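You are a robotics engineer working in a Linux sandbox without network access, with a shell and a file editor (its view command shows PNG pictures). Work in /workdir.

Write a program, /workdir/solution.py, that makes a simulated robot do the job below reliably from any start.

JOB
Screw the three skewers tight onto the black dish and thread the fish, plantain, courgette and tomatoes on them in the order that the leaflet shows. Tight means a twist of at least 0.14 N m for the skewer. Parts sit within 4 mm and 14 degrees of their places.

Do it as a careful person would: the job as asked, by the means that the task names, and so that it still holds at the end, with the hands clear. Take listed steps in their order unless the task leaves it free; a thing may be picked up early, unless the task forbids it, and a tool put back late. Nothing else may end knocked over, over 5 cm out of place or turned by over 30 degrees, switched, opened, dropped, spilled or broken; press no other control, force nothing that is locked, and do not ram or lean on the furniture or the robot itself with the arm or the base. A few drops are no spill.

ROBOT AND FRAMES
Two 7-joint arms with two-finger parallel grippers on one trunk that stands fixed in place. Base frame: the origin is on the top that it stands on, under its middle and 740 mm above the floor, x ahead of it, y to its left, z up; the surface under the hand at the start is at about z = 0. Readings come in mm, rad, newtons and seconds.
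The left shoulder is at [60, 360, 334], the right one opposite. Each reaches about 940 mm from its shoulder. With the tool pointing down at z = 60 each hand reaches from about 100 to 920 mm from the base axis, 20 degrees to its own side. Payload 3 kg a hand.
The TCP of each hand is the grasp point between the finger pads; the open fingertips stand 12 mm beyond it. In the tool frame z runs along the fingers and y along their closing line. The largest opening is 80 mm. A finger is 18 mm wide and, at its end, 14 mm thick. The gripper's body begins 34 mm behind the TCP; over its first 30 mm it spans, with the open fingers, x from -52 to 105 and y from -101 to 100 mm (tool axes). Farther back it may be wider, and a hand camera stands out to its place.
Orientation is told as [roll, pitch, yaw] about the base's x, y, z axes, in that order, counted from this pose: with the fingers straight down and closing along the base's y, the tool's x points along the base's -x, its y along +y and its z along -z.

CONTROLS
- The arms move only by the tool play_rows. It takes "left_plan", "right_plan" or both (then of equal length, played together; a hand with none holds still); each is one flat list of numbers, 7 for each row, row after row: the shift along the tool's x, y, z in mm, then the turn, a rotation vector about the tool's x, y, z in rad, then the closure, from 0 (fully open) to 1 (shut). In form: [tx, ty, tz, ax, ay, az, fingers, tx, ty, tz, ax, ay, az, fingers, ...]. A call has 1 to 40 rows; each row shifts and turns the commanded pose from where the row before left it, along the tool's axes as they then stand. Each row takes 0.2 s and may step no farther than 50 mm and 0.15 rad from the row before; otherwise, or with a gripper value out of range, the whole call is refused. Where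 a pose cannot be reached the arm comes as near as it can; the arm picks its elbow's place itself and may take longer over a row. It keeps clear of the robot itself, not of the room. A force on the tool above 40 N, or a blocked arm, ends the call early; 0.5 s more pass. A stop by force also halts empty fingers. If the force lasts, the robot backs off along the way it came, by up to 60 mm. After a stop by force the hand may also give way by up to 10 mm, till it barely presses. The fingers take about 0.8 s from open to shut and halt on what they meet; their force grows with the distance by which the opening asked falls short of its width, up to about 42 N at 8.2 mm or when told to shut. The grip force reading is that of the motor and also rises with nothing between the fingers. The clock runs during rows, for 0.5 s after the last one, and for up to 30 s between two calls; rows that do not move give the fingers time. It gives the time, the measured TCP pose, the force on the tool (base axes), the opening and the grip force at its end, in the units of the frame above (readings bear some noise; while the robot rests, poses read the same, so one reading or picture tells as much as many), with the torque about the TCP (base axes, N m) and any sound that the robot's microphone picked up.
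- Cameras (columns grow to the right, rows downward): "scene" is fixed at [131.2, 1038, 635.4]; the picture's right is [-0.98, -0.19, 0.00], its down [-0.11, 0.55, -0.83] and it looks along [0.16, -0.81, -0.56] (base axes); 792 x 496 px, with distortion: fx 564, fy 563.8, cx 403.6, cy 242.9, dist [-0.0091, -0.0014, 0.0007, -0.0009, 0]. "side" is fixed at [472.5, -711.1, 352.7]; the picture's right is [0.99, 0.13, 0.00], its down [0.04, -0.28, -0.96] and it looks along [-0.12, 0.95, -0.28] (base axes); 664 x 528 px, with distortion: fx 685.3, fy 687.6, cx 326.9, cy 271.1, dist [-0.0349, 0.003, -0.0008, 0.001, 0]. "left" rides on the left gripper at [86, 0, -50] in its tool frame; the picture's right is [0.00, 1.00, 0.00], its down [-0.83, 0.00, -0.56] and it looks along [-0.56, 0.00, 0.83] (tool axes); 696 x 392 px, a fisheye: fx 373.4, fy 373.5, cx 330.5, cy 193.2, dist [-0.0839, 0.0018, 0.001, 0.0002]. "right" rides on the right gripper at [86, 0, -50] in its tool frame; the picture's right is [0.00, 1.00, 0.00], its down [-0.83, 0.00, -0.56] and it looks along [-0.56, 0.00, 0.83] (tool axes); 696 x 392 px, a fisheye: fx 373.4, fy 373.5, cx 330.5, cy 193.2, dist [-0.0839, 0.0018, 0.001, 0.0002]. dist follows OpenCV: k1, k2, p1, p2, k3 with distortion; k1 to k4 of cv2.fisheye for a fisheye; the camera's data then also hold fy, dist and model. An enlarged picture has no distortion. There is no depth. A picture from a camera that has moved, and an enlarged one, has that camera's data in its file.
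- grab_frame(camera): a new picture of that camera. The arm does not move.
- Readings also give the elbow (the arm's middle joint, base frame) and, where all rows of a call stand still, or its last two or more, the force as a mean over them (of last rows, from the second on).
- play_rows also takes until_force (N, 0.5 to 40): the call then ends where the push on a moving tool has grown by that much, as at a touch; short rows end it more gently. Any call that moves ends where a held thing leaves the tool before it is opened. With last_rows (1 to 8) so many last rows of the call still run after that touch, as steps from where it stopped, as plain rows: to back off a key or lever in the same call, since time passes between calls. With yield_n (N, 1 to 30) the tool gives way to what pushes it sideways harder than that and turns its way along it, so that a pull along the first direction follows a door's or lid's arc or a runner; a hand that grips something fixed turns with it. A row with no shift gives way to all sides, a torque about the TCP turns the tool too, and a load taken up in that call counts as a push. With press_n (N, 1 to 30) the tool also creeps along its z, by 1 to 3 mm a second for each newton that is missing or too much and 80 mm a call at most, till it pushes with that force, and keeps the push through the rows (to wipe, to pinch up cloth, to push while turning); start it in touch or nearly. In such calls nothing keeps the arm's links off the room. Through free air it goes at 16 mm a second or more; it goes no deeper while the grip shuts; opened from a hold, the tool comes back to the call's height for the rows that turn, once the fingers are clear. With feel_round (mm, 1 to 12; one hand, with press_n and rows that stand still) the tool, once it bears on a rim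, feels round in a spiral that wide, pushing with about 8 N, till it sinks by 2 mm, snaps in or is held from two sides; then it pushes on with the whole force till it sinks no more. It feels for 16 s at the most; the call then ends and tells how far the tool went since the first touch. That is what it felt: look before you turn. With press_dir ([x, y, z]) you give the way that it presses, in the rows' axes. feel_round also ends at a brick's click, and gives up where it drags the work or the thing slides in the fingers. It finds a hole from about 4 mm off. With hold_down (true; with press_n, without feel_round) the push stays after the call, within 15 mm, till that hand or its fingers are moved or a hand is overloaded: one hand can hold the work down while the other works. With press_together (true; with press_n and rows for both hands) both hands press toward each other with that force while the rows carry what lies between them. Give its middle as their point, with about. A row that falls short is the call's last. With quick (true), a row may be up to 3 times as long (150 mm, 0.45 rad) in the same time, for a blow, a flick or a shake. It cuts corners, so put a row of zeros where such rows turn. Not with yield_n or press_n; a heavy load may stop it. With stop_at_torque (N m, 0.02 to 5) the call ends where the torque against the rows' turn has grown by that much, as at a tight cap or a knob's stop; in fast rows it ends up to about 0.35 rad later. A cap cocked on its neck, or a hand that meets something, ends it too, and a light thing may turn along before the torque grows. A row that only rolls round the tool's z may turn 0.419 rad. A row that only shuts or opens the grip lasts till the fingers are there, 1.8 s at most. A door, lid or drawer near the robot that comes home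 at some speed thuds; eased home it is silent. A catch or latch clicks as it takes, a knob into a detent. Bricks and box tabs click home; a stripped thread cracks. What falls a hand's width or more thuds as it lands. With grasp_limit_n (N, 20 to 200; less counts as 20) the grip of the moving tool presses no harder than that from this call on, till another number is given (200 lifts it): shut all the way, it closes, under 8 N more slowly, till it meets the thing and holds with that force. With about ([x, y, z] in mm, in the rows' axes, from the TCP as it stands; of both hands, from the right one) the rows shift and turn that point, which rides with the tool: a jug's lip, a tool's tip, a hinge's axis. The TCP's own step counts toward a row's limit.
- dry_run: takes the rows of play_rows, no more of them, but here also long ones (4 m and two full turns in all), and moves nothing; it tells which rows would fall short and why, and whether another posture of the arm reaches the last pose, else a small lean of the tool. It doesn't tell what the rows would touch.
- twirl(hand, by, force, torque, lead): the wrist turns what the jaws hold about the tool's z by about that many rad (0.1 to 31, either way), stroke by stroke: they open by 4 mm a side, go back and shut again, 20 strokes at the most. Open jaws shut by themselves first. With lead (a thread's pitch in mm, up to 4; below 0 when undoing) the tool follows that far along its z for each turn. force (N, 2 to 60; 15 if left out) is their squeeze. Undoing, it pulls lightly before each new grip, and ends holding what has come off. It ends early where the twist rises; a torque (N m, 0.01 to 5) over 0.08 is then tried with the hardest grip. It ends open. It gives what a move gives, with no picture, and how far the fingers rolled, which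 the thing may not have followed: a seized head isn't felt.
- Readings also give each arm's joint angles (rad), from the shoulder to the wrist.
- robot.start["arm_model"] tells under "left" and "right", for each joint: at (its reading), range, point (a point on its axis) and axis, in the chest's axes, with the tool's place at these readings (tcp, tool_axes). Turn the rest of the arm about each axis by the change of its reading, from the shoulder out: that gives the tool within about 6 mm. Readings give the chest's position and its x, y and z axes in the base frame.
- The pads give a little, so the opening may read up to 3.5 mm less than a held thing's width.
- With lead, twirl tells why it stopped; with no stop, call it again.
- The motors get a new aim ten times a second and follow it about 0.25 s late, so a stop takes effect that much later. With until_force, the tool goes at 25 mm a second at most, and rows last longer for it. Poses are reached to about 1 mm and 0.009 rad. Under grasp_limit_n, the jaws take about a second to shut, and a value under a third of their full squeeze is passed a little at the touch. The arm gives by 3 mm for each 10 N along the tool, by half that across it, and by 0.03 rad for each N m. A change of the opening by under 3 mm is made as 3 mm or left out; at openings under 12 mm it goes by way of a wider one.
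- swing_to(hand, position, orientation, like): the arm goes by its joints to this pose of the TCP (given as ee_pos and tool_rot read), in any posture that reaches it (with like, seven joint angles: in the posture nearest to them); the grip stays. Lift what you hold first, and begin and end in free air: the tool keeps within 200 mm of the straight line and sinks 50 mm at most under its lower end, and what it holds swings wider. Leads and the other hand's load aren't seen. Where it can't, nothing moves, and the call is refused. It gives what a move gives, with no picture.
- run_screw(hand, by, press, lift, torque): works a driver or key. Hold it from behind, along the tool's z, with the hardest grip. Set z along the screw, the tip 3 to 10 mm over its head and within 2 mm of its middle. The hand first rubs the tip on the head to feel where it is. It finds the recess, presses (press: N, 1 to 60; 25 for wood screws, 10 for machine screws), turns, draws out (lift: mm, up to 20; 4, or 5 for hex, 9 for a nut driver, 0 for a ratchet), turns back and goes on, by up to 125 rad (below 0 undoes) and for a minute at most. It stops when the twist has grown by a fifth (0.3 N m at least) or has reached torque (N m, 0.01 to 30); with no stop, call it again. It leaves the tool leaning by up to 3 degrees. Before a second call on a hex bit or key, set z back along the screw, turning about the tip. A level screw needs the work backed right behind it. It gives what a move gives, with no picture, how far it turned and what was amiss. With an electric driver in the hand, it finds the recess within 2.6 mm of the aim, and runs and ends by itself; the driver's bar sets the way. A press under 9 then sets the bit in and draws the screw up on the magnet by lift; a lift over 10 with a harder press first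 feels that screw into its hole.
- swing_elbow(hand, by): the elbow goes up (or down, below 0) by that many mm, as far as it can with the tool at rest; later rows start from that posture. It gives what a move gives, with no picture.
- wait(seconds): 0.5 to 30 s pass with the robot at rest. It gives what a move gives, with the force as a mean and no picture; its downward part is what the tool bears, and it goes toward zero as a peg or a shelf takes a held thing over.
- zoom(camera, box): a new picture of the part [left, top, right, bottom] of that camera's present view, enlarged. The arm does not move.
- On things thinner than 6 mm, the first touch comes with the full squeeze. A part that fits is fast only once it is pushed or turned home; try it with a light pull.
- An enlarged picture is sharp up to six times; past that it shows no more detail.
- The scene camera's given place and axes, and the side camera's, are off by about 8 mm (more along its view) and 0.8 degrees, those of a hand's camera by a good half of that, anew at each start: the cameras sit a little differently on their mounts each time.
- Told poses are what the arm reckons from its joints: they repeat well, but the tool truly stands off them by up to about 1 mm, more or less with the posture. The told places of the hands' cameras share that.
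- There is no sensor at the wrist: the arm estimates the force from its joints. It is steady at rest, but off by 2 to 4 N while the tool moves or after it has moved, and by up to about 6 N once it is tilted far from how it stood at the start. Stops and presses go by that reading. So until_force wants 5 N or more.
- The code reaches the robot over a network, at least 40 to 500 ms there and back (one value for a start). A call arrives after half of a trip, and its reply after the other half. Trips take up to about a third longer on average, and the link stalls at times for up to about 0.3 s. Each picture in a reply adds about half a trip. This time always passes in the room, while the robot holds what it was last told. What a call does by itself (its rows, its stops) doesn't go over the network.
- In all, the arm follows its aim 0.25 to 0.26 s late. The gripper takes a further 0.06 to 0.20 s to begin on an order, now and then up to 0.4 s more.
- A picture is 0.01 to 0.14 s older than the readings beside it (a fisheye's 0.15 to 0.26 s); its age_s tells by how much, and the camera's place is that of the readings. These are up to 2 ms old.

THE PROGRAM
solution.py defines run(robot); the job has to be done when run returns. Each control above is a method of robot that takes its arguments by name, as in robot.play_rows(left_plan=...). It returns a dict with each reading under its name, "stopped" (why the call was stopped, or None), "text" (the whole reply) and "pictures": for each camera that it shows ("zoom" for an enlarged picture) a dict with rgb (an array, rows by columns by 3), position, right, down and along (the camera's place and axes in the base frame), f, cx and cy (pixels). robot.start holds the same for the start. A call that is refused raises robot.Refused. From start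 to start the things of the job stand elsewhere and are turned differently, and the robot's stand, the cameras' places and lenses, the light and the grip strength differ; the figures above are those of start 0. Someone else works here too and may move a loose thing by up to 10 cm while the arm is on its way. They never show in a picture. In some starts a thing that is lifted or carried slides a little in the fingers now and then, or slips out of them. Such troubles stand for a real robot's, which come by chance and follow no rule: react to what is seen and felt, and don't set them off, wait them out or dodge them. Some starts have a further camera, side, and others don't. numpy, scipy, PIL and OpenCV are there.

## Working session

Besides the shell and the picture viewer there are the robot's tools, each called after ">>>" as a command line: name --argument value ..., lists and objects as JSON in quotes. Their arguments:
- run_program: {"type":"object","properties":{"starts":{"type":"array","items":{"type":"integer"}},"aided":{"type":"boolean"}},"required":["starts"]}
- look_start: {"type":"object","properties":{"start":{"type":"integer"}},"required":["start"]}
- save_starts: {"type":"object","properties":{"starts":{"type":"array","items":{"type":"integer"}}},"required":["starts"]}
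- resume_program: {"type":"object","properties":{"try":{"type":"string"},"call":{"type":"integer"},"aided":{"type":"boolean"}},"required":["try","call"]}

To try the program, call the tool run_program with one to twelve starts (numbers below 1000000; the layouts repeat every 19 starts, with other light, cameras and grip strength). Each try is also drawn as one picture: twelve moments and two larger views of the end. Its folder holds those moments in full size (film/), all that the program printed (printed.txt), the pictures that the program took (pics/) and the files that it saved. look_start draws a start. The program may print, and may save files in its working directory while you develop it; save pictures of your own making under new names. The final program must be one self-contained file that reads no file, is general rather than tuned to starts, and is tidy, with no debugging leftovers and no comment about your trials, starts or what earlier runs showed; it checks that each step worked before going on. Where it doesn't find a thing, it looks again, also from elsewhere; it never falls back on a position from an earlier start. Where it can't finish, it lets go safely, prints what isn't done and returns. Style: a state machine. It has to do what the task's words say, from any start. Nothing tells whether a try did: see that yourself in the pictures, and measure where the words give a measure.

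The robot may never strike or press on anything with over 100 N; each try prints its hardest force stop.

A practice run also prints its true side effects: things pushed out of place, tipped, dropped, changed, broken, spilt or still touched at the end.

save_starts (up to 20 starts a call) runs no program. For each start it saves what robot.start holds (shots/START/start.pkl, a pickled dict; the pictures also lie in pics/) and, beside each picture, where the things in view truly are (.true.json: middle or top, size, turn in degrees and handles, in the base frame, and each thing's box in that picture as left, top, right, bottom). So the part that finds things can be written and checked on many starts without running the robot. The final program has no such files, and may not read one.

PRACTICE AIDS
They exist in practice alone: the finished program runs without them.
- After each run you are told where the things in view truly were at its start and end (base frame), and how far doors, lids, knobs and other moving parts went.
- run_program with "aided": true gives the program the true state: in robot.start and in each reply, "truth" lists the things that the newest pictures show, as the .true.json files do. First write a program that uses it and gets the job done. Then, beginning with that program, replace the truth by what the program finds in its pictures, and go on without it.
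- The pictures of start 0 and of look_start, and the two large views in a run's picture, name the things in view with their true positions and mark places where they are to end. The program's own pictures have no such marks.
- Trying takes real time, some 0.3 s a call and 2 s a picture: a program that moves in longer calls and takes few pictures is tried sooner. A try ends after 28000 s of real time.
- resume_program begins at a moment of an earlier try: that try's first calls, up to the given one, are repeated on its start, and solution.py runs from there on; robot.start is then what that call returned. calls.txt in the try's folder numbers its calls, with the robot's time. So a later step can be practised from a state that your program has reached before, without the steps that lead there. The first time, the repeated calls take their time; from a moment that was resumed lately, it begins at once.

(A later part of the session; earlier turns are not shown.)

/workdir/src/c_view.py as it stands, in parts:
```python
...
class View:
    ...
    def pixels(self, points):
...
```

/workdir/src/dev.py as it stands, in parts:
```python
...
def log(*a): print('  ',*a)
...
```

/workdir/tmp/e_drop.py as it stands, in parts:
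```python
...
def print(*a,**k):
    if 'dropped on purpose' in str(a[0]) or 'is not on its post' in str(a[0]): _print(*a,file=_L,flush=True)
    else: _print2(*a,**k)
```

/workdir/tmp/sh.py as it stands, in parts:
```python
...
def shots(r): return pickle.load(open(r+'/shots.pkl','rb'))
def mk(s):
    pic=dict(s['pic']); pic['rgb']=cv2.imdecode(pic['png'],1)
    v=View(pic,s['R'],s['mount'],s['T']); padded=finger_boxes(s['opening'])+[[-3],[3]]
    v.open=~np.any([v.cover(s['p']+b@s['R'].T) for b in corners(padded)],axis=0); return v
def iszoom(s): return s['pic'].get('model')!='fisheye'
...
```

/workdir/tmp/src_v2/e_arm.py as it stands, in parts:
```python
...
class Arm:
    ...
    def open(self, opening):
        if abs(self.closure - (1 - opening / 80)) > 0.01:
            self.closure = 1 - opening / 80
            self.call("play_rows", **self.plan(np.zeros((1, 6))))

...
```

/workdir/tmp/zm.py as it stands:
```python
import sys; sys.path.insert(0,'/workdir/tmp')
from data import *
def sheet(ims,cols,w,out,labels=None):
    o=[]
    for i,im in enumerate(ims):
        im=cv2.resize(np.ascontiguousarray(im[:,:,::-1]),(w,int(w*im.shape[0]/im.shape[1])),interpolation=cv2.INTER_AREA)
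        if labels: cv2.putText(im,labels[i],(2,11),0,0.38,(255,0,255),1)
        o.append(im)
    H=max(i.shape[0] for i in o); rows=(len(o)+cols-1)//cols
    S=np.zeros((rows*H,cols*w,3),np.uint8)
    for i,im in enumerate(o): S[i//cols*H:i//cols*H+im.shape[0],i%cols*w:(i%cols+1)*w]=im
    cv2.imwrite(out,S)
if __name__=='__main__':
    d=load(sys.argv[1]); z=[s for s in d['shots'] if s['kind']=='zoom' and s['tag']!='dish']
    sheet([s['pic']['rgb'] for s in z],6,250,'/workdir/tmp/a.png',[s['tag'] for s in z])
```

```bash
cd /workdir; export OMP_NUM_THREADS=1; grep -c DROP runs/07[01]*/log.txt; grep -n -E "DROP|RECOV" runs/071_start162/log.txt; awk '/DROP/{n++} n>=2' runs/071_start162/log.txt | cut -c1-210 | head -90
```

```text
runs/070_start153/log.txt:8
runs/070_start154/log.txt:9
runs/070_start155/log.txt:8
runs/070_start156/log.txt:9
runs/071_start157/log.txt:9
runs/071_start158/log.txt:7
runs/071_start159/log.txt:7
runs/071_start160/log.txt:7
runs/071_start161/log.txt:1
runs/071_start162/log.txt:2
runs/071_start163/log.txt:10
runs/071_start164/log.txt:6
18:   DROP a skewer at [ 390. -456.   41.]
52:   RECOVERED skewer troubles 1.25
135:   DROP c skewer at [ 445. -167.  228.]
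   DROP c skewer at [ 445. -167.  228.]
carry: dropped on purpose
== #322 t=643 cpu=17 recover right ('skewer', array([ 388., -458.,   30.]), 2)
== #324 t=646 cpu=17 inspect right ('skewer', array([ 388., -458.,   30.]), 2)
   inspect skewer [ 453.4 -115.2   48.7] d [-1.9 -0.   9.2] tilt 0 yaw -5 q 0.18 || err [71.4 -8.2 11.7] tilt 0 yaw -51.0
   inspect skewer [ 459.2 -116.5   83.7] d [ 4.  -1.3 44.2] tilt 0 yaw -5 q 0.16 || err [77.2 -9.5 46.7] tilt 0 yaw -51.0
   inspect skewer [ 453.7 -115.1   30.6] d [-1.6  0.1 -8.9] tilt 0 yaw -5 q 0.19 || err [ -0.3 -32.1  60.6] tilt 86 yaw -9.0
inspect: the skewer is not on its post
   TRUTH inspect []
== #336 t=655 cpu=18 survey right ('skewer', array([ 388., -458.,   30.]), 2)
   dish [ 340.52 -106.26    6.21] d [-7.15 -1.5   0.02] q 0.16
   [('skew', 381, -106), ('cour', 383, -234), ('fish', 341, 118), ('plan', 432, 269), ('fish', 265, 64), ('fish', 432, 178), ('cour', 525, -267), ('toma', 366, -536), ('toma', 500, -328), ('cour', 467, -495), (
== #362 t=692 cpu=20 choose left 
== #362 t=692 cpu=20 locate left ('skewer', array([ 381., -106.,   24.]), 2)
   lying [ 381.2 -108.    34.2] [0.01 0.02 1.  ] q 0.78 || err [-0.4 -0.2 -2.8] tilt 0 yaw -51.0
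   fit_skewer skewer [ 382.3 -107.8   35.4] d [1.  0.3 2.6] tilt 0 yaw 0 q 0.81 || err [ 0.3 -0.8 -1.6] tilt 0 yaw -51.0
   resting_pose skewer [ 382.3 -107.8   35.4] d [0. 0. 0.] tilt 0 yaw 0 q 0.81 || err [ 0.3 -0.8 -1.6] tilt 0 yaw -51.0
== #370 t=703 cpu=21 pick left ('skewer', array([ 382., -108.,   35.]), 2)
   descent left [ 382. -108.  138.] yaw -45 lean 0 roll 0 (array([  0. ,   0. , 102.5]), array([ 0.,  0., -1.]))
   pick skewer [ 381.5 -107.4   35.4] d [-0.9  0.5  0. ] tilt 0 yaw 0 q 0.89 || err [-0.5 -0.4 -1.6] tilt 0 yaw -51.0
   #377 play_rows {'until_force': 8} [382.3, -107.3, 137.4] F [0.6, 0.6, 1.5] Tz -0.11 op 20.1 0.1  
   #378 play_rows {'grasp_limit_n': 200} [382.6, -107.1, 137.6] F [2.4, 1.1, 2.1] Tz -0.1 op 5.0 40.2  
== #380 t=720 cpu=21 carry left ('skewer', array([ 382., -108.,   35.]), 2)
   descent left [ 414. -112.  139.] yaw -49 lean 0 roll 0 (array([  0.1,   0. , 102.2]), array([ 0.,  0., -1.]))
== #382 t=722 cpu=21 align left ('skewer', array([ 382., -108.,   35.]), 2)
   dish [ 340.52 -106.26    6.21] d [0. 0. 0.] q 0.00
   dish [253.97 -61.24   5.75] d [-20.55  -9.47  -0.16] q 0.07
   dish [246.85 -62.27   5.72] d [-7.11 -1.04 -0.03] q 0.37
   dish [275.68 -73.08   5.76] d [ 0.41 15.07 -0.01] q 0.30
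   dish [276.3  -73.48   5.76] d [ 0.62 -0.4  -0.  ] q 0.36
   dish [228.84 -70.86   0.5 ] d [-0.85  8.44 -0.04] q 0.04
   dish [232.18 -67.54   0.48] d [ 3.34  3.32 -0.03] q 0.14
   dish [240.18 -86.07   5.71] d [-2.01  2.26  0.04] q 0.08
   dish [239.18 -85.54   5.73] d [-1.    0.53  0.02] q 0.19
align: the dish is not to be seen
== #399 t=748 cpu=22 recover left ('skewer', array([ 382., -108.,   35.]), 2)
== #401 t=751 cpu=22 carry left ('skewer', array([ 382., -108.,   35.]), 2)
   descent left [ 414. -112.  139.] yaw -49 lean 0 roll 0 (array([  0.1,   0. , 102.2]), array([ 0.,  0., -1.]))
== #403 t=757 cpu=22 align left ('skewer', array([ 382., -108.,   35.]), 2)
   dish [ 340.52 -106.26    6.21] d [0. 0. 0.] q 0.00
   dish [269.28 -53.21   5.73] d [-8.67 -7.24 -0.09] q 0.08
   dish [267.56 -50.21   5.73] d [-1.72  3.    0.01] q 0.18
   dish [290.73 -60.88   5.83] d [-0.02 15.5   0.01] q 0.27
   dish [290.32 -60.61   5.83] d [-0.41  0.27  0.  ] q 0.37
   dish [298.72 -57.27   5.95] d [-4.34 -0.92 -0.01] q 0.08
   dish [299.49 -57.78   5.94] d [ 0.77 -0.51 -0.01] q 0.14
   dish [315.02 -70.56   4.83] d [ 2.87 -1.19  0.  ] q 0.05
   dish [317.63 -71.03   4.81] d [ 2.62 -0.47 -0.01] q 0.13
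align: the dish is not to be seen
== #420 t=779 cpu=22 recover left ('skewer', array([ 382., -108.,   35.]), 2)
== #422 t=782 cpu=22 carry left ('skewer', array([ 382., -108.,   35.]), 2)
   descent left [ 414. -112.  139.] yaw -49 lean 0 roll 0 (array([  0.1,   0. , 102.2]), array([ 0.,  0., -1.]))
== #424 t=786 cpu=22 align left ('skewer', array([ 382., -108.,   35.]), 2)
   dish [ 340.52 -106.26    6.21] d [0. 0. 0.] q 0.00
   dish [300.93 -50.63   5.85] d [1.78 2.95 0.03] q 0.11
   dish [302.62 -58.59   5.95] d [ 1.68 -7.96  0.1 ] q 0.23
   dish [288.97 -57.38   5.84] d [9.42 7.4  0.02] q 0.16
   dish [289.96 -55.09   5.82] d [ 0.99  2.29 -0.02] q 0.39
   dish [321.32 -72.52   1.47] d [ 2.34 -0.85 -0.02] q 0.04
   dish [321.02 -72.86   1.47] d [-0.31 -0.34 -0.  ] q 0.12
   dish [297.8  -77.04   6.16] d [-12.89   2.49   0.02] q 0.06
   dish [294.21 -77.25   6.18] d [-3.59 -0.21  0.02] q 0.11
align: the dish is not to be seen
== #441 t=809 cpu=23 recover left ('skewer', array([ 382., -108.,   35.]), 2)
== #443 t=812 cpu=23 set_down left ('skewer', array([ 382., -108.,   35.]), 2)
   descent left [184.  28. 121.] yaw -75 lean 0 roll 0 (array([  0.1,   0. , 102.2]), array([ 0.,  0., -1.]))
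   #447 play_rows {'until_force': 6} [183.4, 27.3, 167.5] F [-1.7, -1.7, -15.2] Tz -0.05 op 4.3 40.2 stopped in row 3 (left hand): the force on the tool changed by as much as was asked; the commanded pose now l
== #449 t=822 cpu=23 choose left ('skewer', array([183.,  28.,  65.]), 2)
== #449 t=822 cpu=23 locate left ('skewer', array([183.,  28.,  65.]), 2)
   lying [191.1  26.9  41.3] [ 0.49 -0.02  0.87] q 0.34 || err [33.5  1.6 -8.6] tilt 6 yaw -86.0
   fit_skewer skewer [186.8  27.1  41.5] d [-0.3 -0.8  1.5] tilt 0 yaw 0 q 0.73 || err [ 2.8  3.1 -1.5] tilt 6 yaw -86.0
   resting_pose skewer [186.8  27.1  41.5] d [-0. -0.  0.] tilt 0 yaw 0 q 0.73 || err [ 2.8  3.1 -1.5] tilt 6 yaw -86.0
== #458 t=832 cpu=24 pick left ('skewer', array([187.,  27.,  42.]), 2)
   descent left [187.  27. 144.] yaw -75 lean 0 roll 0 (array([  0. ,   0. , 102.5]), array([ 0.,  0., -1.]))
   pick skewer [187.1  28.   41.5] d [0.3 0.9 0. ] tilt 0 yaw 0 q 0.78 || err [ 3.1  4.  -1.5] tilt 6 yaw -86.0
   #465 play_rows {'until_force': 8} [187.3, 26.9, 181.4] F [-0.2, 0.0, 2.4] Tz 0.03 op 20.1 0.0 stopped in row 4 (left hand): the force on the tool changed by as much as was asked; the commanded pose now li 
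== #465 t=843 cpu=24 miss left ('skewer', array([187.,  28.,  42.]), 2)
pick: the fingers did not get the skewer
== #467 t=845 cpu=24 locate left ('skewer', array([187.,  28.,  42.]), 2)
   lying [184.   28.2  39.9] [-0.03 -0.07  1.  ] q 0.58 || err [-1.8  0.3 -3.2] tilt 6 yaw -86.0
   fit_skewer skewer [187.1  27.1  41.7] d [-0.  -0.6  2.3] tilt 0 yaw 0 q 0.76 || err [ 3.1  3.1 -1.3] tilt 6 yaw -86.0
   resting_pose skewer [187.1  27.1  41.7] d [-0. -0.  0.] tilt 0 yaw 0 q 0.76 || err [ 3.1  3.1 -1.3] tilt 6 yaw -86.0
== #476 t=855 cpu=25 pick left ('skewer', array([187.,  27.,  42.]), 2)
   descent left [187.  27. 144.] yaw -60 lean 0 roll 0 (array([  0. ,   0. , 102.5]), array([ 0.,  0., -1.]))
   pick skewer [186.7  28.2  41.7] d [-0.4  1.1  0. ] tilt 0 yaw 0 q 0.72 || err [ 2.7  4.2 -1.3] tilt 6 yaw -86.0
   #483 play_rows {'until_force': 8} [186.8, 26.8, 181.2] F [0.0, 0.8, 1.9] Tz 0.0 op 19.7 0.2 stopped in row 4 (left hand): the force on the tool changed by as much as was asked; the commanded pose now li 
== #483 t=868 cpu=26 miss left ('skewer', array([187.,  28.,  42.]), 2)
pick: the fingers did not get the skewer
== #485 t=870 cpu=26 locate left ('skewer', array([187.,  28.,  42.]), 2)
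   lying [188.1  29.9  36.2] [-0.03 -0.06  1.  ] q 0.75 || err [ 2.3  2.7 -7. ] tilt 6 yaw -86.0
```

```bash
cd /workdir; export OMP_NUM_THREADS=1; awk '/DROP/{n++} n>=1' runs/071_start161/log.txt | cut -c1-200 | head -32; echo; grep -E "DROP" runs/071_start160/log.txt; cd tmp; cat > q.py <<'E'
from sh import *
ims=[];lab=[]
def add(r,ns,c,h=90):
    S=[s for s in shots('/workdir/runs/'+r) if ns(s)]; pickle.dump(S,open('keep/s%s.pkl'%r[-3:],'wb'))
    n=0
    for s in S:
        v=mk(s)
        if iszoom(s): ims.append(v.rgb)
        else:
            u=v.pixels(np.array(c,float))[0].astype(int)
            if not(30<u[0]<666 and 30<u[1]<362): continue
            ims.append(np.ascontiguousarray(np.pad(v.rgb,((h,h),(h,h),(0,0)))[u[1]:u[1]+2*h,u[0]:u[0]+2*h]))
        lab.append(r[-3:]+' %d'%s['n']); n+=1
        if n==7: break
    while n<7: ims.append(ims[-1]*0); lab.append(''); n+=1
add('071_start162',lambda s:336<=s['n']<=362,[400,-107,15],130)
add('071_start161',lambda s:s['state']=='inspect',[300,90,25],110)
add('071_start160',lambda s:s['n']>1190,[324,-25,25],60)
sheet(ims,7,260,'/workdir/tmp/a.png',lab)
E
python q.py
```

```text
   DROP d skewer at [297.  89.  66.]
carry: dropped on purpose
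== #155 t=302 cpu=10 recover right ('skewer', array([ 370., -325.,   30.]), 0)
== #158 t=305 cpu=10 inspect right ('skewer', array([ 370., -325.,   30.]), 0)
   inspect skewer [300.9  85.7  69.2] d [ 4.1 -3.1 29.7] tilt 0 yaw -83 q 0.24 || err [-3.1 68.7 32.2] tilt 0 yaw -71.0
   inspect skewer [298.6  89.2  76.7] d [ 1.8  0.5 37.2] tilt 0 yaw -83 q 0.16 || err [-5.4 72.2 39.7] tilt 0 yaw -71.0
   inspect skewer [299.1  86.7  42.2] d [ 2.3 -2.1  2.7] tilt 0 yaw -83 q 0.21 || err [-4.9 69.7  5.2] tilt 0 yaw -71.0
inspect: the skewer is not on its post
   TRUTH inspect []
== #170 t=313 cpu=10 survey right ('skewer', array([ 370., -325.,   30.]), 0)
   POSTURE [-0.8  -0.02  0.32  1.82 -0.13  2.05 -0.2 ] [-0.48 -0.01  0.    1.82 -0.13  2.06 -0.19]
   dish [304.12  17.27   4.82] d [-1.46  1.11 -0.  ] q 0.34
   [('fish', 440, 268), ('fish', 432, 193), ('toma', 443, 0), ('skew', 316, 78), ('plan', 203, 230), ('fish', 255, 422), ('cour', 507, -379), ('cour', 183, -84), ('plan', 268, 293), ('toma', 323, -428
== #196 t=345 cpu=12 choose left 
== #196 t=345 cpu=12 locate left ('skewer', array([316.,  78.,  24.]), 0)
   lying [322.2  68.9  17.5] [ 0.48 -0.88  0.04] q 0.68 || err [ 1.2  0.6 -1.2] tilt 88 yaw -139.0
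== #204 t=355 cpu=13 pick left ('skewer', array([322.,  69.,  17.]), 0)
   descent left [363.  -4.  28.] yaw 119 lean -28 roll 0 (array([-69.3,   0. ,  48. ]), array([ 0.87, -0.  , -0.5 ]))
   #209 play_rows {'until_force': 8} [362.7, -4.4, 28.3] F [0.7, -1.1, 2.6] Tz 0.13 op 19.6 0.0  
   #210 play_rows {'grasp_limit_n': 200} [363.1, -7.3, 35.0] F [-4.3, -2.2, 17.1] Tz -0.04 op 3.9 31.4  
== #212 t=373 cpu=14 carry left ('skewer', array([322.,  69.,  17.]), 0)
   descent left [307.  99. 124.] yaw 36 lean 60 roll -0 (array([-68.5,   0. ,  55.6]), array([ 0.87, -0.  , -0.5 ]))
== #214 t=380 cpu=14 align left ('skewer', array([322.,  69.,  17.]), 0)
   dish [304.18  18.86   4.82] d [0.05 1.59 0.  ] q 0.69
   find_nut skewer [296.4  90.3 242.1] d [0. 0. 0.] tilt 0 yaw -144 q 0.00 || err [15.4 11.3 -5.9] tilt 34 yaw -157.0
   find_nut skewer [296.4  90.3 242.1] d [0. 0. 0.] tilt 0 yaw -144 q 0.00 || err [15.4 11.3 -5.9] tilt 34 yaw -157.0
   dish [304.01  18.39   4.82] d [-0.16 -0.47 -0.  ] q 0.77
   find_nut skewer [296.3  91.9  58.2] d [0. 0. 0.] tilt 0 yaw -144 q 0.00 || err [14.3 10.9 -4.8] tilt 33 yaw -157.0
   find_nut skewer [296.3  91.9  58.2] d [0. 0. 0.] tilt 0 yaw -144 q 0.00 || err [14.3 10.9 -4.8] tilt 33 yaw -157.0
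== #222 t=386 cpu=14 seat left ('skewer', array([322.,  69.,  17.]), 0)
   #223 play_rows {'until_force': 6} [307.6, 99.5, 121.4] F [0.8, -4.7, -0.3] Tz -0.27 op 4.2 31.8  
   RECOVERED skewer troubles 1.25

   DROP a skewer at [ 354. -443.   49.]
   DROP c skewer at [ 360. -332.  228.]
   DROP d courgette at [ 368. -168.  229.]
   DROP b fish at [401. 298.  85.]
   DROP d tomato at [ 369. -167.  224.]
   DROP c plantain at [301. -32. 227.]
   DROP d tomato at [354. -20. 210.]
```

View /workdir/tmp/a.png

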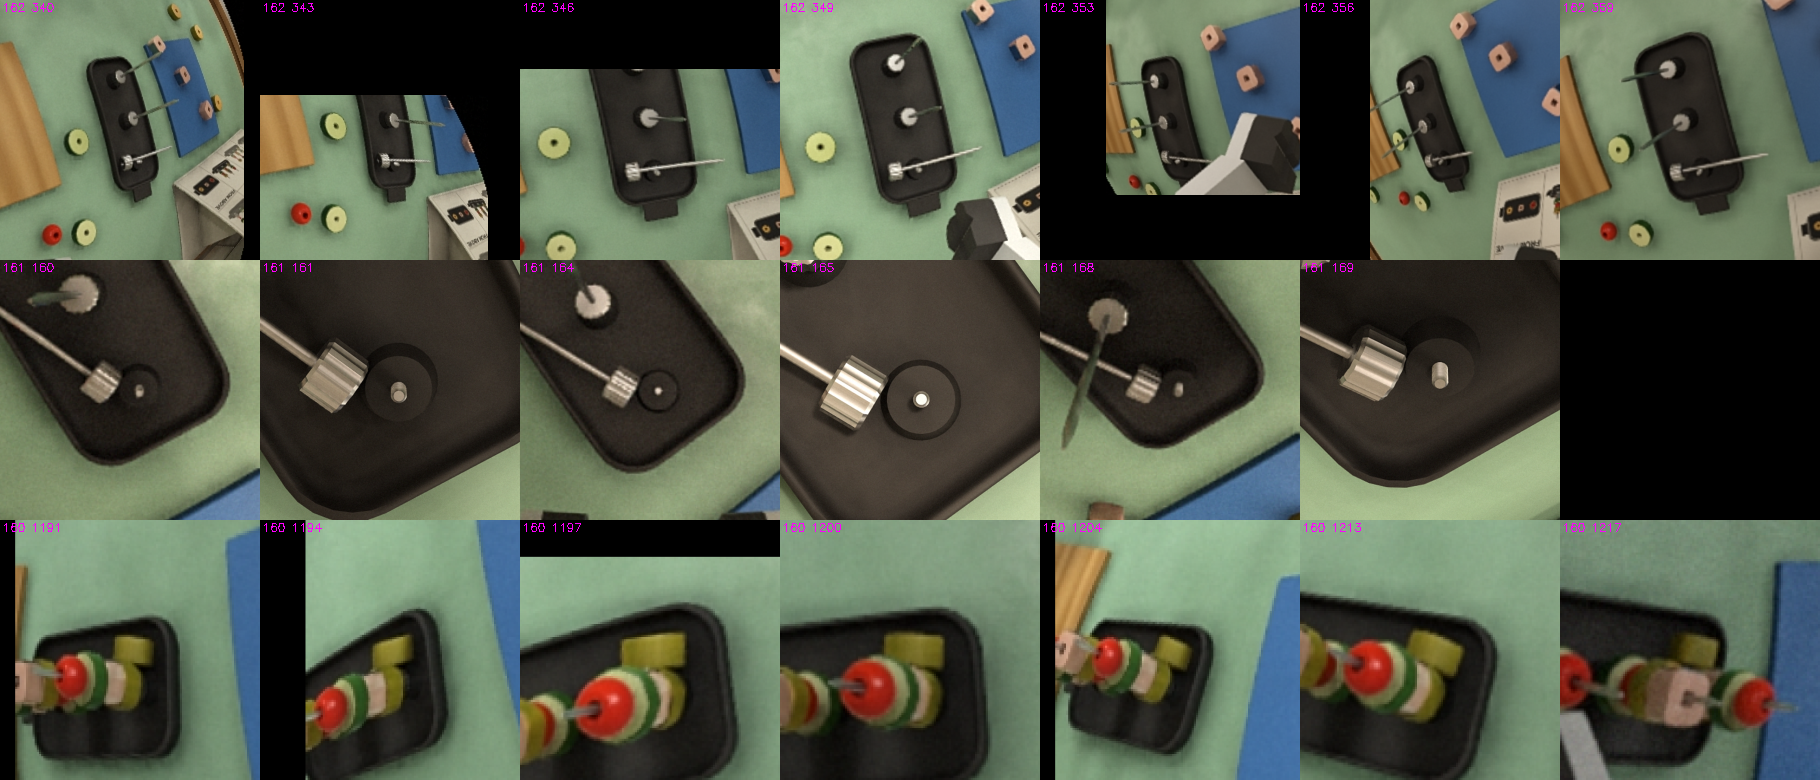

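```bash
cd /workdir; export OMP_NUM_THREADS=1; grep -h RECOV runs/07[01]*/log.txt | awk '{print $2,$NF}' | sort | uniq -c | tr '\n' ';'; echo; python - <<'E'
import glob,re
import numpy as np
Q=[]
for f in sorted(glob.glob('/workdir/runs/0[67]*/log.txt')):
    L=[l for l in open(f) if l.startswith('   find_nut')]
    for l in L:
        q=float(re.search(r'q ([\d.]+)',l)[1]); Q.append(q)
        if q<0.5: print(f[14:-8],l.strip()[:150])
print(len(Q),np.percentile(Q,[1,5,25,50,75]))
E
grep -n -B14 -A12 "did not get the skewer" runs/071_start164/log.txt | cut -c1-190 | head -40
```

```text
      3 courgette 1;      8 courgette 1.25;      3 courgette 1.5;      2 fish 1;     10 fish 1.25;      3 fish 1.5;      1 fish 1.75;      1 fish 2.75;      1 plantain 0.25;      1 plantain 1;      8 plantain 1.25;      4 plantain 1.5;      1 plantain 2.5;      1 plantain 2.75;      2 skewer 1;     16 skewer 1.25;      2 skewer 2.0;      1 skewer 2.25;      1 skewer 3.25;      9 tomato 1;      9 tomato 1.25;      1 tomato 2.5;
064_start122 find_nut skewer [360.2 -95.8 232.8] d [-1.9 -0.5  5.3] tilt 0 yaw 51 q 0.48 || err [-2.8 -0.8  4.8] tilt 0 yaw -40.0
064_start122 find_nut skewer [362.4 -94.2 227.5] d [0.3 1.  0. ] tilt 0 yaw 51 q 0.46 || err [-0.6  0.8 -0.5] tilt 0 yaw -40.0
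066_start133 find_nut skewer [351.2 127.1 227.6] d [-0.8  0.4 -0. ] tilt 0 yaw 32 q 0.42 || err [-0.8  0.1 -0.4] tilt 0 yaw -56.0
070_start153 find_nut skewer [339.3 -40.2 227.4] d [0. 0. 0.] tilt 0 yaw -128 q 0.00 || err [-0.7  0.8 -0.6] tilt 0 yaw 140.0
070_start153 find_nut skewer [339.3 -40.2 227.4] d [0. 0. 0.] tilt 0 yaw -128 q 0.00 || err [-0.7  0.8 -0.6] tilt 0 yaw 140.0
070_start153 find_nut skewer [339.8 -40.   58.8] d [0. 0. 0.] tilt 0 yaw -128 q 0.00 || err [-0.2  1.  -1.2] tilt 0 yaw 140.0
070_start153 find_nut skewer [339.8 -40.   58.8] d [0. 0. 0.] tilt 0 yaw -128 q 0.00 || err [-0.2  1.  -1.2] tilt 0 yaw 140.0
071_start157 find_nut skewer [354.7 -75.9 281.3] d [0. 0. 0.] tilt 0 yaw 0 q 0.00 || err [ 1.7  1.1 -4.7] tilt 4 yaw -45.0
071_start157 find_nut skewer [354.7 -75.9 281.3] d [0. 0. 0.] tilt 0 yaw 0 q 0.00 || err [ 1.7  1.1 -4.7] tilt 4 yaw -45.0
071_start157 find_nut skewer [353.6 -73.5  58. ] d [0. 0. 0.] tilt 0 yaw 0 q 0.00 || err [ 1.6  0.5 -4. ] tilt 4 yaw -45.0
071_start157 find_nut skewer [353.6 -73.5  58. ] d [0. 0. 0.] tilt 0 yaw 0 q 0.00 || err [ 1.6  0.5 -4. ] tilt 4 yaw -45.0
071_start160 find_nut skewer [359.7 -94.4 230.7] d [-1.6  0.6  3.5] tilt 0 yaw 51 q 0.49 || err [-3.3 -1.4  3.7] tilt 0 yaw -40.0
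071_start160 find_nut skewer [355.3 -22.4 227.1] d [0. 0. 0.] tilt 0 yaw -129 q 0.00 || err [ 0.3 -1.4  0.1] tilt 0 yaw 141.0
071_start160 find_nut skewer [355.3 -22.4 227.1] d [0. 0. 0.] tilt 0 yaw -129 q 0.00 || err [ 0.3 -1.4  0.1] tilt 0 yaw 141.0
071_start160 find_nut skewer [354.5 -21.6  58.8] d [0. 0. 0.] tilt 0 yaw -129 q 0.00 || err [ 0.5 -1.6 -0.2] tilt 0 yaw 142.0
071_start160 find_nut skewer [354.5 -21.6  58.8] d [0. 0. 0.] tilt 0 yaw -129 q 0.00 || err [ 0.5 -1.6 -0.2] tilt 0 yaw 142.0
071_start161 find_nut skewer [296.4  90.3 242.1] d [0. 0. 0.] tilt 0 yaw -144 q 0.00 || err [15.4 11.3 -5.9] tilt 34 yaw -157.0
071_start161 find_nut skewer [296.4  90.3 242.1] d [0. 0. 0.] tilt 0 yaw -144 q 0.00 || err [15.4 11.3 -5.9] tilt 34 yaw -157.0
071_start161 find_nut skewer [296.3  91.9  58.2] d [0. 0. 0.] tilt 0 yaw -144 q 0.00 || err [14.3 10.9 -4.8] tilt 33 yaw -157.0
071_start161 find_nut skewer [296.3  91.9  58.2] d [0. 0. 0.] tilt 0 yaw -144 q 0.00 || err [14.3 10.9 -4.8] tilt 33 yaw -157.0
311 [0.   0.21 0.77 0.89 0.9 ]
63-inspect: the skewer is not on its post
64-   TRUTH inspect []
65-== #169 t=316 cpu=10 survey right ('skewer', array([ 370., -342.,   30.]), 0)
66-   POSTURE [-0.78 -0.01  0.3   1.82 -0.13  2.06 -0.2 ] [-0.48 -0.01  0.    1.82 -0.13  2.06 -0.19]
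67-   dish [283.8   11.1    4.94] d [-1.33  2.41  0.  ] q 0.37
68-   [('plan', 498, -68), ('fish', 327, 291), ('plan', 469, 108), ('toma', 484, 13), ('skew', 370, -344), ('fish', 335, 391), ('fish', 269, 435), ('cour', 490, -280), ('toma', 505, -357), (
69-== #195 t=348 cpu=12 choose left 
70-== #196 t=353 cpu=12 locate right ('skewer', array([ 296., -342.,   30.]), 0)
71-   lying [ 437. -262.  270.] [-0.89 -0.12 -0.45] q 0.57 || err [ 19.1  74.6 160.9] tilt 0 yaw -90.0
72-== #204 t=362 cpu=13 pick right ('skewer', array([ 437., -262.,  270.]), 0)
73-   descent left [ 403. -267.  256.] yaw 8 lean -41 roll 0 (array([-34.8,   0. ,  12.3]), array([ 0.97, -0.  , -0.26]))
74-   #212 play_rows {'until_force': 8} [403.0, -266.5, 256.6] F [0.6, -1.6, 0.0] Tz 0.1 op 20.5 0.0  
75-   #213 play_rows {'grasp_limit_n': 200} [402.9, -266.4, 256.6] F [0.5, -1.3, 0.1] Tz 0.07 op 0.0 15.0  
76-== #213 t=400 cpu=28 miss left ('skewer', array([ 437., -262.,  270.]), 0)
77:pick: the fingers did not get the skewer
78-== #215 t=402 cpu=28 locate left ('skewer', array([ 437., -262.,  270.]), 0)
79-   lying [315.6  38.6  23.9] [-0.04 -0.78  0.63] q 0.10 || err [ 28.6 -14.4 -33.2] tilt 0 yaw -57.0
80-   fit_skewer skewer [329.6  31.8  42.5] d [ 12.7 -13.5  18.5] tilt 0 yaw 0 q 0.21 || err [44.6 20.8  5.5] tilt 0 yaw -57.0
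81-   resting_pose skewer [329.7  31.8  42.5] d [0.1 0.  0. ] tilt 0 yaw 0 q 0.21 || err [44.7 20.8  5.5] tilt 0 yaw -57.0
82-   lying [315.3  40.8  26.8] [-0.02 -0.22  0.97] q 0.34 || err [ 29.   17.8 -11.6] tilt 0 yaw -57.0
83-   fit_skewer skewer [327.7  42.9  26.4] d [10.8 -2.4  2.4] tilt 0 yaw 0 q 0.19 || err [ 42.7  31.9 -10.6] tilt 0 yaw -57.0
84-   resting_pose skewer [326.5  44.4  24.5] d [-1.2  1.4  0. ] tilt 0 yaw 0 q 0.19 || err [ 41.5  33.4 -12.5] tilt 0 yaw -57.0
85-   lying [314.4  41.1  26.8] [-0.3  -0.31  0.9 ] q 0.25 || err [ 13.1  13.1 -15.6] tilt 0 yaw -57.0
86-   fit_skewer skewer [326.6  44.5  25.1] d [ 9.7 -0.8  1.1] tilt 0 yaw 0 q 0.21 || err [ 41.6  33.5 -11.9] tilt 0 yaw -57.0
87-   resting_pose skewer [326.4  45.6  24.5] d [-0.3  1.1  0. ] tilt 0 yaw 0 q 0.20 || err [ 41.4  34.6 -12.5] tilt 0 yaw -57.0
88-locate: the skewer is not where it was
89-== #237 t=432 cpu=30 recover left ('skewer', array([317.,  45.,  24.]), 0)
```

```bash
cd /workdir; ls; ls src tmp | head -150; wc -l src/*; ls runs | tail -30
```

```text
__pycache__
build.py
lib0.py
log.txt
pics
runs
shots
solution.py
src
start0
tmp
src:
00_head.txt
__pycache__
a_base.py
c_colour.py
c_view.py
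d_things.py
dev.py
e_arm.py
f_scene.py
g_plan.py
h_job.py

tmp:
__pycache__
a.png
ag.py
all_left0.png
all_left1.png
all_right0.png
all_right1.png
all_scene0.png
all_scene1.png
all_side0.png
all_side1.png
b.png
cal.pkl
cal2.py
cal_all.pkl
cal_frame.pkl
clean_v1.py
clean_v2.py
col.py
collect.py
cp.py
cs.py
cv.py
data.py
dishfit.py
dm.py
e1.py
e10.py
e11.py
e12.py
e13.py
e2.py
e3.py
e4.py
e5.py
e6.py
e7.py
e8.py
e9.py
e_drop.py
e_skewers.py
e_stop.py
ed.py
ed1.py
ed2.py
ed3.py
ed4.py
ed5.py
ev.py
f
geo.py
keep
lay
ld.py
lg
mont.py
nut3.pkl
nut3.py
o1.txt
p1.py
p1.txt
p2.py
p2.txt
p3.py
p4.py
plan.py
probeD.pkl
probeE.pkl
q.py
reg.py
sh.py
sk.py
skin2.py
skin3.pkl
skin3.py
skin4.py
skin5.py
skin6.py
skin7.py
skin8.py
src_before_cleanup
src_c3
src_c4
src_c5a
src_ctx5
src_ctx6
src_ctx7
src_v2
sub.py
summ.py
sv.py
t1.py
t10.py
t11.py
t12.py
t13.py
t14.py
t15.py
t16.py
t17.py
t18.py
t19.py
t2.py
t20.py
t21.py
t22.py
t23.py
t24.py
t25.py
t26.py
t3.py
t30.py
t31.py
t32.py
t33.py
t34.py
t35.py
t36.py
t37.py
t38.py
t39.py
t4.py
t40.py
t41.py
t42.py
t43.py
t44.py
t45.py
t46.py
t5.py
t50.py
t51.py
t52.py
t53.py
t54.py
t55.py
      5 src/00_head.txt
      0 src/__pycache__
     88 src/a_base.py
     47 src/c_colour.py
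    103 src/c_view.py
    257 src/d_things.py
    130 src/dev.py
    185 src/e_arm.py
    389 src/f_scene.py
    304 src/g_plan.py
    679 src/h_job.py
   2187 total
067_start135
067_start136
067_start137
067_start138
067_start139
068_start140
068_start141
068_start142
068_start143
068_start144
068_start145
068_start146
069_start147
069_start148
069_start149
069_start150
069_start151
069_start152
070_start153
070_start154
070_start155
070_start156
071_start157
071_start158
071_start159
071_start160
071_start161
071_start162
071_start163
071_start164wc: src/__pycache__: Is a directory
```

```bash
cd /workdir; cat src/00_head.txt src/a_base.py src/c_colour.py src/c_view.py
```

```text
"""Screws three skewers onto the black dish and threads the food on them as the leaflet shows.

Lengths are in mm, angles in rad, places in the robot's base frame. Things are found by their
colours in the hand cameras' pictures, and measured by fitting their shapes to their outlines.
"""
import copy
import itertools
import re

import cv2
import numpy as np
from scipy import ndimage
from scipy.spatial import distance
from scipy.spatial.transform import Rotation

UP = np.array([0.0, 0.0, 1.0])
AROUND = np.linspace(0, 2 * np.pi, 40, endpoint=False)
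TOOL_DOWN = np.diag([-1.0, 1.0, -1.0])
ELBOW_UP = (0, 1, 3, 4, 5, 6)  # the joints that move; the third stays at 0
DRAWN_IN = (-0.87, 0, 2.56, 0, 1.45)  # joints 2 to 6 with the hand high and near the shoulder


def turn(axis, angle):
    """Rotation matrix about a unit axis, or about 'x', 'y' or 'z'."""
    x, y, z = np.eye(3)["xyz".index(axis)] if isinstance(axis, str) else axis
    k = np.array([[0, -z, y], [z, 0, -x], [-y, x, 0]])
    return np.eye(3) + np.sin(angle) * k + (1 - np.cos(angle)) * k @ k


def rotvec(R):
    return cv2.Rodrigues(np.ascontiguousarray(R))[0].ravel()


def from_rotvec(v):
    return cv2.Rodrigues(np.array(v, float))[0]


def unit(v):
    return np.asarray(v, float) / np.linalg.norm(v)


def hand_axes(yaw, lean=0.0, roll=0.0):
    """Tool axes with the fingers down; a lean above 0 raises the camera's side."""
    return turn("z", yaw) @ turn("x", roll) @ turn("y", lean) @ TOOL_DOWN


class Kinematics:
    """One arm's joints, from the model that the robot tells."""

    def __init__(self, model, chest):
        self.at = np.array(model["at"])
        self.low, self.high = np.array(model["range"]).T
        self.points = np.array(model["point"]) + chest
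        self.axes = np.array([unit(a) for a in model["axis"]])
        self.tcp = np.array(model["tcp"]) + chest
        self.tool = Rotation.from_matrix(np.array(model["tool_axes"]).T).as_matrix()
        self.shoulder = self.points[0]

    def forward(self, q):
        """The tool's place and axes, and each joint's point and axis."""
        R, t = np.eye(3), np.zeros(3)
        points, axes = np.empty((7, 3)), np.empty((7, 3))
        for i in range(7):
            points[i], axes[i] = R @ self.points[i] + t, R @ self.axes[i]
            R = R @ from_rotvec(self.axes[i] * (q[i] - self.at[i]))
            t = points[i] - R @ self.points[i]
        return R @ self.tcp + t, R @ self.tool, points, axes

    def solve(self, p, R, seed, free=range(7), margin=0.05):
        """The joint angles that reach the pose with the least motion from the seed, or None."""
        q, free = np.array(seed, float), list(free)
        for _ in range(30):
            here, axes_now, points, axes = self.forward(q)
            error = np.r_[(p - here) / 300, rotvec(R @ axes_now.T)]
            if np.abs(error).max() < 2e-3:
                return q
            J = np.c_[np.cross(axes, here - points) / 300, axes].T[:, free]
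            step = J.T @ np.linalg.solve(J @ J.T + 1e-3 * np.eye(6), error)
            q[free] += step * min(1, 0.5 / np.abs(step).max())
            q = np.clip(q, self.low + margin, self.high - margin)
        return None

    def posture(self, p, R):
        """The elbow-up joint angles for a pose, or None."""
        wrist = p - 210 * R[:, 2] - self.shoulder
        if not 170 < np.linalg.norm(wrist) < 790:
            return None
        seed = np.array([np.arctan2(wrist[1], wrist[0]) * self.axes[0, 2], 0.2, 0, 2.0, 0, 1.0, 0])
        left_over = rotvec(self.forward(seed)[1].T @ R)
        seed[6] = left_over[2] * np.sign(self.axes[6] @ self.tool[:, 2])
        middle = (self.low[6] + self.high[6]) / 2
        seed[6] = (seed[6] - middle + np.pi) % (2 * np.pi) - np.pi + middle
        return self.solve(p, R, seed, free=ELBOW_UP, margin=0.12)
from a_base import *


def solid(mask, slit):
    """A mask without its holes, and without slits as narrow as given."""
    closed = cv2.morphologyEx(mask.astype(np.uint8), cv2.MORPH_CLOSE, np.ones((int(slit) // 2 * 2 + 1,) * 2))
    return ndimage.binary_fill_holes(closed)


def table_colour(rgb):
    """The mean colour of the green table in a wide picture."""
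    r, g, b = pixels = rgb[::3, ::3].reshape(-1, 3).T.astype(float)
    return np.median(pixels[:, (g > 1.08 * r) & (g > 1.03 * b) & (g > 50)], axis=1)


def materials(rgb, table):
    """A mask for each material, and each pixel's redness and blueness, with the table's colour taken for grey."""
    colour = cv2.GaussianBlur(rgb.astype(np.float32), (0, 0), 0.8) / np.float32(table) + 0.02
    light = colour.sum(axis=2)
    red, blue = (colour[..., 0] - colour[..., 1]) / light, colour[..., 2] / light
    light = light / np.percentile(light[::4, ::4], 75)
    lit, glaring = light > 0.12, rgb[..., :2].min(axis=2) > 235
    orange = lit & (red > 0.09) & (red < 0.33) & (blue < 0.26) & (blue < 0.37 - 0.6 * red)
    olive = lit & (blue < 0.22) & (blue < 0.31 - 0.87 * red)
    pale = (red > 0.03) & (red < 0.09) & (blue > 0.21) & (blue < 0.305 + 0.03 * glaring) & (light > 0.4)
    green = lit & (red < 0.1) & (blue < 0.285 - 0.2 * red)
    pink = lit & (red > 0.04) & (red < 0.3) & (blue > 0.281 - 0.2 * red) & (blue < 0.4)
    neutral = (red > 0.03) & (red < 0.14) & (abs(blue - 0.335) < 0.065)
    tomato = lit & (red > 0.3) & (blue > 0.26 - 0.45 * red)
    grey = neutral & (red < 0.11) & (blue > 0.275 + 0.3 * red) & (light > 0.5)
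    return {
        "table": lit & (abs(red) < 0.03) & (abs(blue - 0.325) < 0.035),
        "blue": lit & (blue > 0.42),
        "black": neutral & (light < 0.5) | (light < 0.18),
        "grey": grey & (red > 0.04),
        "metal": neutral & (light > 0.3),
        "orange": orange & ~olive,
        "pale or rind": pale | green & (red < 0.03),
        "cut face": pale | orange,
        "flesh": pink & (red > 0.075),
        "pink": pink & (red > 0.1) & (light > 0.45) & ~solid(tomato, 15),
        "tomato": tomato,
        "plantain": orange | lit & (red > 0) & (red < 0.33) & (blue < 0.26),
        "courgette": pale | green,
        "fish": pink,
        "skewer": grey,
    }, red, blue
from c_colour import *


class View:
    """A hand camera's picture, placed by the measured error of its mount."""

    def __init__(self, picture, tool, mount, table):
        self.rgb = picture["rgb"]
        self.masks, self.red, self.blue = materials(self.rgb, table)
        self.told_eye = np.array(picture["position"], float)
        self.told_axes = np.column_stack([picture[k] for k in ("right", "down", "along")])
        self.focal = np.array([picture["f"], picture.get("fy", picture["f"])])
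        self.middle = np.array([picture["cx"], picture["cy"]])
        self.fisheye = np.array(picture["dist"]) if picture.get("model") == "fisheye" else None
        self.open = np.ones(self.rgb.shape[:2], bool)
        self.tool, self.wide = tool, None
        self.place(mount)

    def place(self, mount):
        self.eye = self.told_eye + self.tool @ mount[:3]
        self.axes = from_rotvec(self.tool @ mount[3:]) @ self.told_axes

    def pixels(self, points):
        local = (np.reshape(points, (-1, 3)) - self.eye) @ self.axes
        if self.fisheye is None:
            return local[:, :2] / np.maximum(local[:, 2:], 1) * self.focal + self.middle
        off = np.linalg.norm(local[:, :2], axis=1, keepdims=True) + 1e-9
        angle = np.minimum(np.arctan2(off, local[:, 2:]), 1.45)
        bent = angle * np.polyval(np.r_[self.fisheye[::-1], 1], angle**2)
        return local[:, :2] / off * bent * self.focal + self.middle

    def local_rays(self, pixels):
        flat = (np.reshape(pixels, (-1, 2)) - self.middle) / self.focal
        if self.fisheye is not None:
            flat = cv2.fisheye.undistortPoints(flat[None], np.eye(3), self.fisheye)[0]
        rays = np.c_[flat, np.ones(len(flat))]
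        return rays / np.linalg.norm(rays, axis=1, keepdims=True)

    def scale(self, point):
        """Pixels for each mm at a point."""
        return self.focal[0] / np.linalg.norm(point - self.eye)

    def circle(self, point, radius):
        """The mask of a ball round a point."""
        ahead = unit(point - self.eye)
        side = unit(np.cross(ahead, self.axes[:, 1]))
        rim = point + radius * (np.outer(np.cos(AROUND), side) + np.outer(np.sin(AROUND), np.cross(ahead, side)))
        return self.cover(rim)

    def cover(self, points):
        """The mask of the convex hull of some points."""
        mask = np.zeros(self.rgb.shape[:2], np.uint8)
        return cv2.fillConvexPoly(mask, cv2.convexHull(np.int32(self.pixels(points).round())), 1) > 0

    def without(self, bodies):
        """This view with what some bodies, each given as balls, hide left out."""
        view = copy.copy(self)
        for balls in bodies:
            points = balls[:, None, :3] + balls[:, 3, None, None] * np.r_[np.eye(3), -np.eye(3)]
            view.open = view.open & ~ndimage.binary_dilation(self.cover(points), iterations=8)
        return view

    def sample(self, mask, points):
        """The mask's values where the points show; False for those out of the picture or seen too flatly."""
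        points = np.reshape(points, (-1, 3))
        u, v = self.pixels(points).round().astype(int).T
        offsets = points - self.eye
        steep = offsets[:, 2] < -0.55 * np.linalg.norm(offsets, axis=1)
        shown = steep & (u >= 0) & (v >= 0) & (u < mask.shape[1]) & (v < mask.shape[0])
        return shown & mask[v * shown, u * shown]

    def at_height(self, pixels, z):
        rays = self.local_rays(pixels) @ self.axes.T
        return self.eye + rays * (z - self.eye[2]) / np.minimum(rays[:, 2:], -0.05)


class Outline:
    """The rim of a patch in a view, to be compared with a convex body."""

    def __init__(self, view, patch, trusted, most=140):
        rows, cols = np.nonzero((patch[:, 1:] != patch[:, :-1]) & trusted[:, 1:])
        across = np.c_[cols + 0.5, rows]
        rows, cols = np.nonzero((patch[1:] != patch[:-1]) & trusted[1:])
        pixels = np.r_[across, np.c_[cols, rows + 0.5]]
        self.pixels = pixels[np.random.default_rng(0).permutation(len(pixels))[:most]]
        self.view = view
        if not len(pixels):
            return
        rays = view.local_rays(self.pixels)
        ahead = unit(rays.mean(axis=0))
        side = unit(np.cross([0, 1, 0], ahead))
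        self.facing = np.column_stack([side, np.cross(ahead, side), ahead])
        rays = rays @ self.facing
        self.flat = rays[:, :2] / rays[:, 2:]

    def misfit(self, vertices):
        """How many mm each point of the rim lies outside the body's silhouette."""
        local = (vertices - self.view.eye) @ (self.view.axes @ self.facing)
        flat = local[:, :2] / local[:, 2:]
        hull = flat[cv2.convexHull(np.float32(flat * 1000), returnPoints=False)[:, 0]]
        edges = np.roll(hull, -1, axis=0) - hull
        normals = edges[:, ::-1] * [1, -1] / (np.linalg.norm(edges, axis=1, keepdims=True) + 1e-12)
        return (self.flat @ normals.T - (hull * normals).sum(axis=1)).max(axis=1) * local[:, 2].mean()
```

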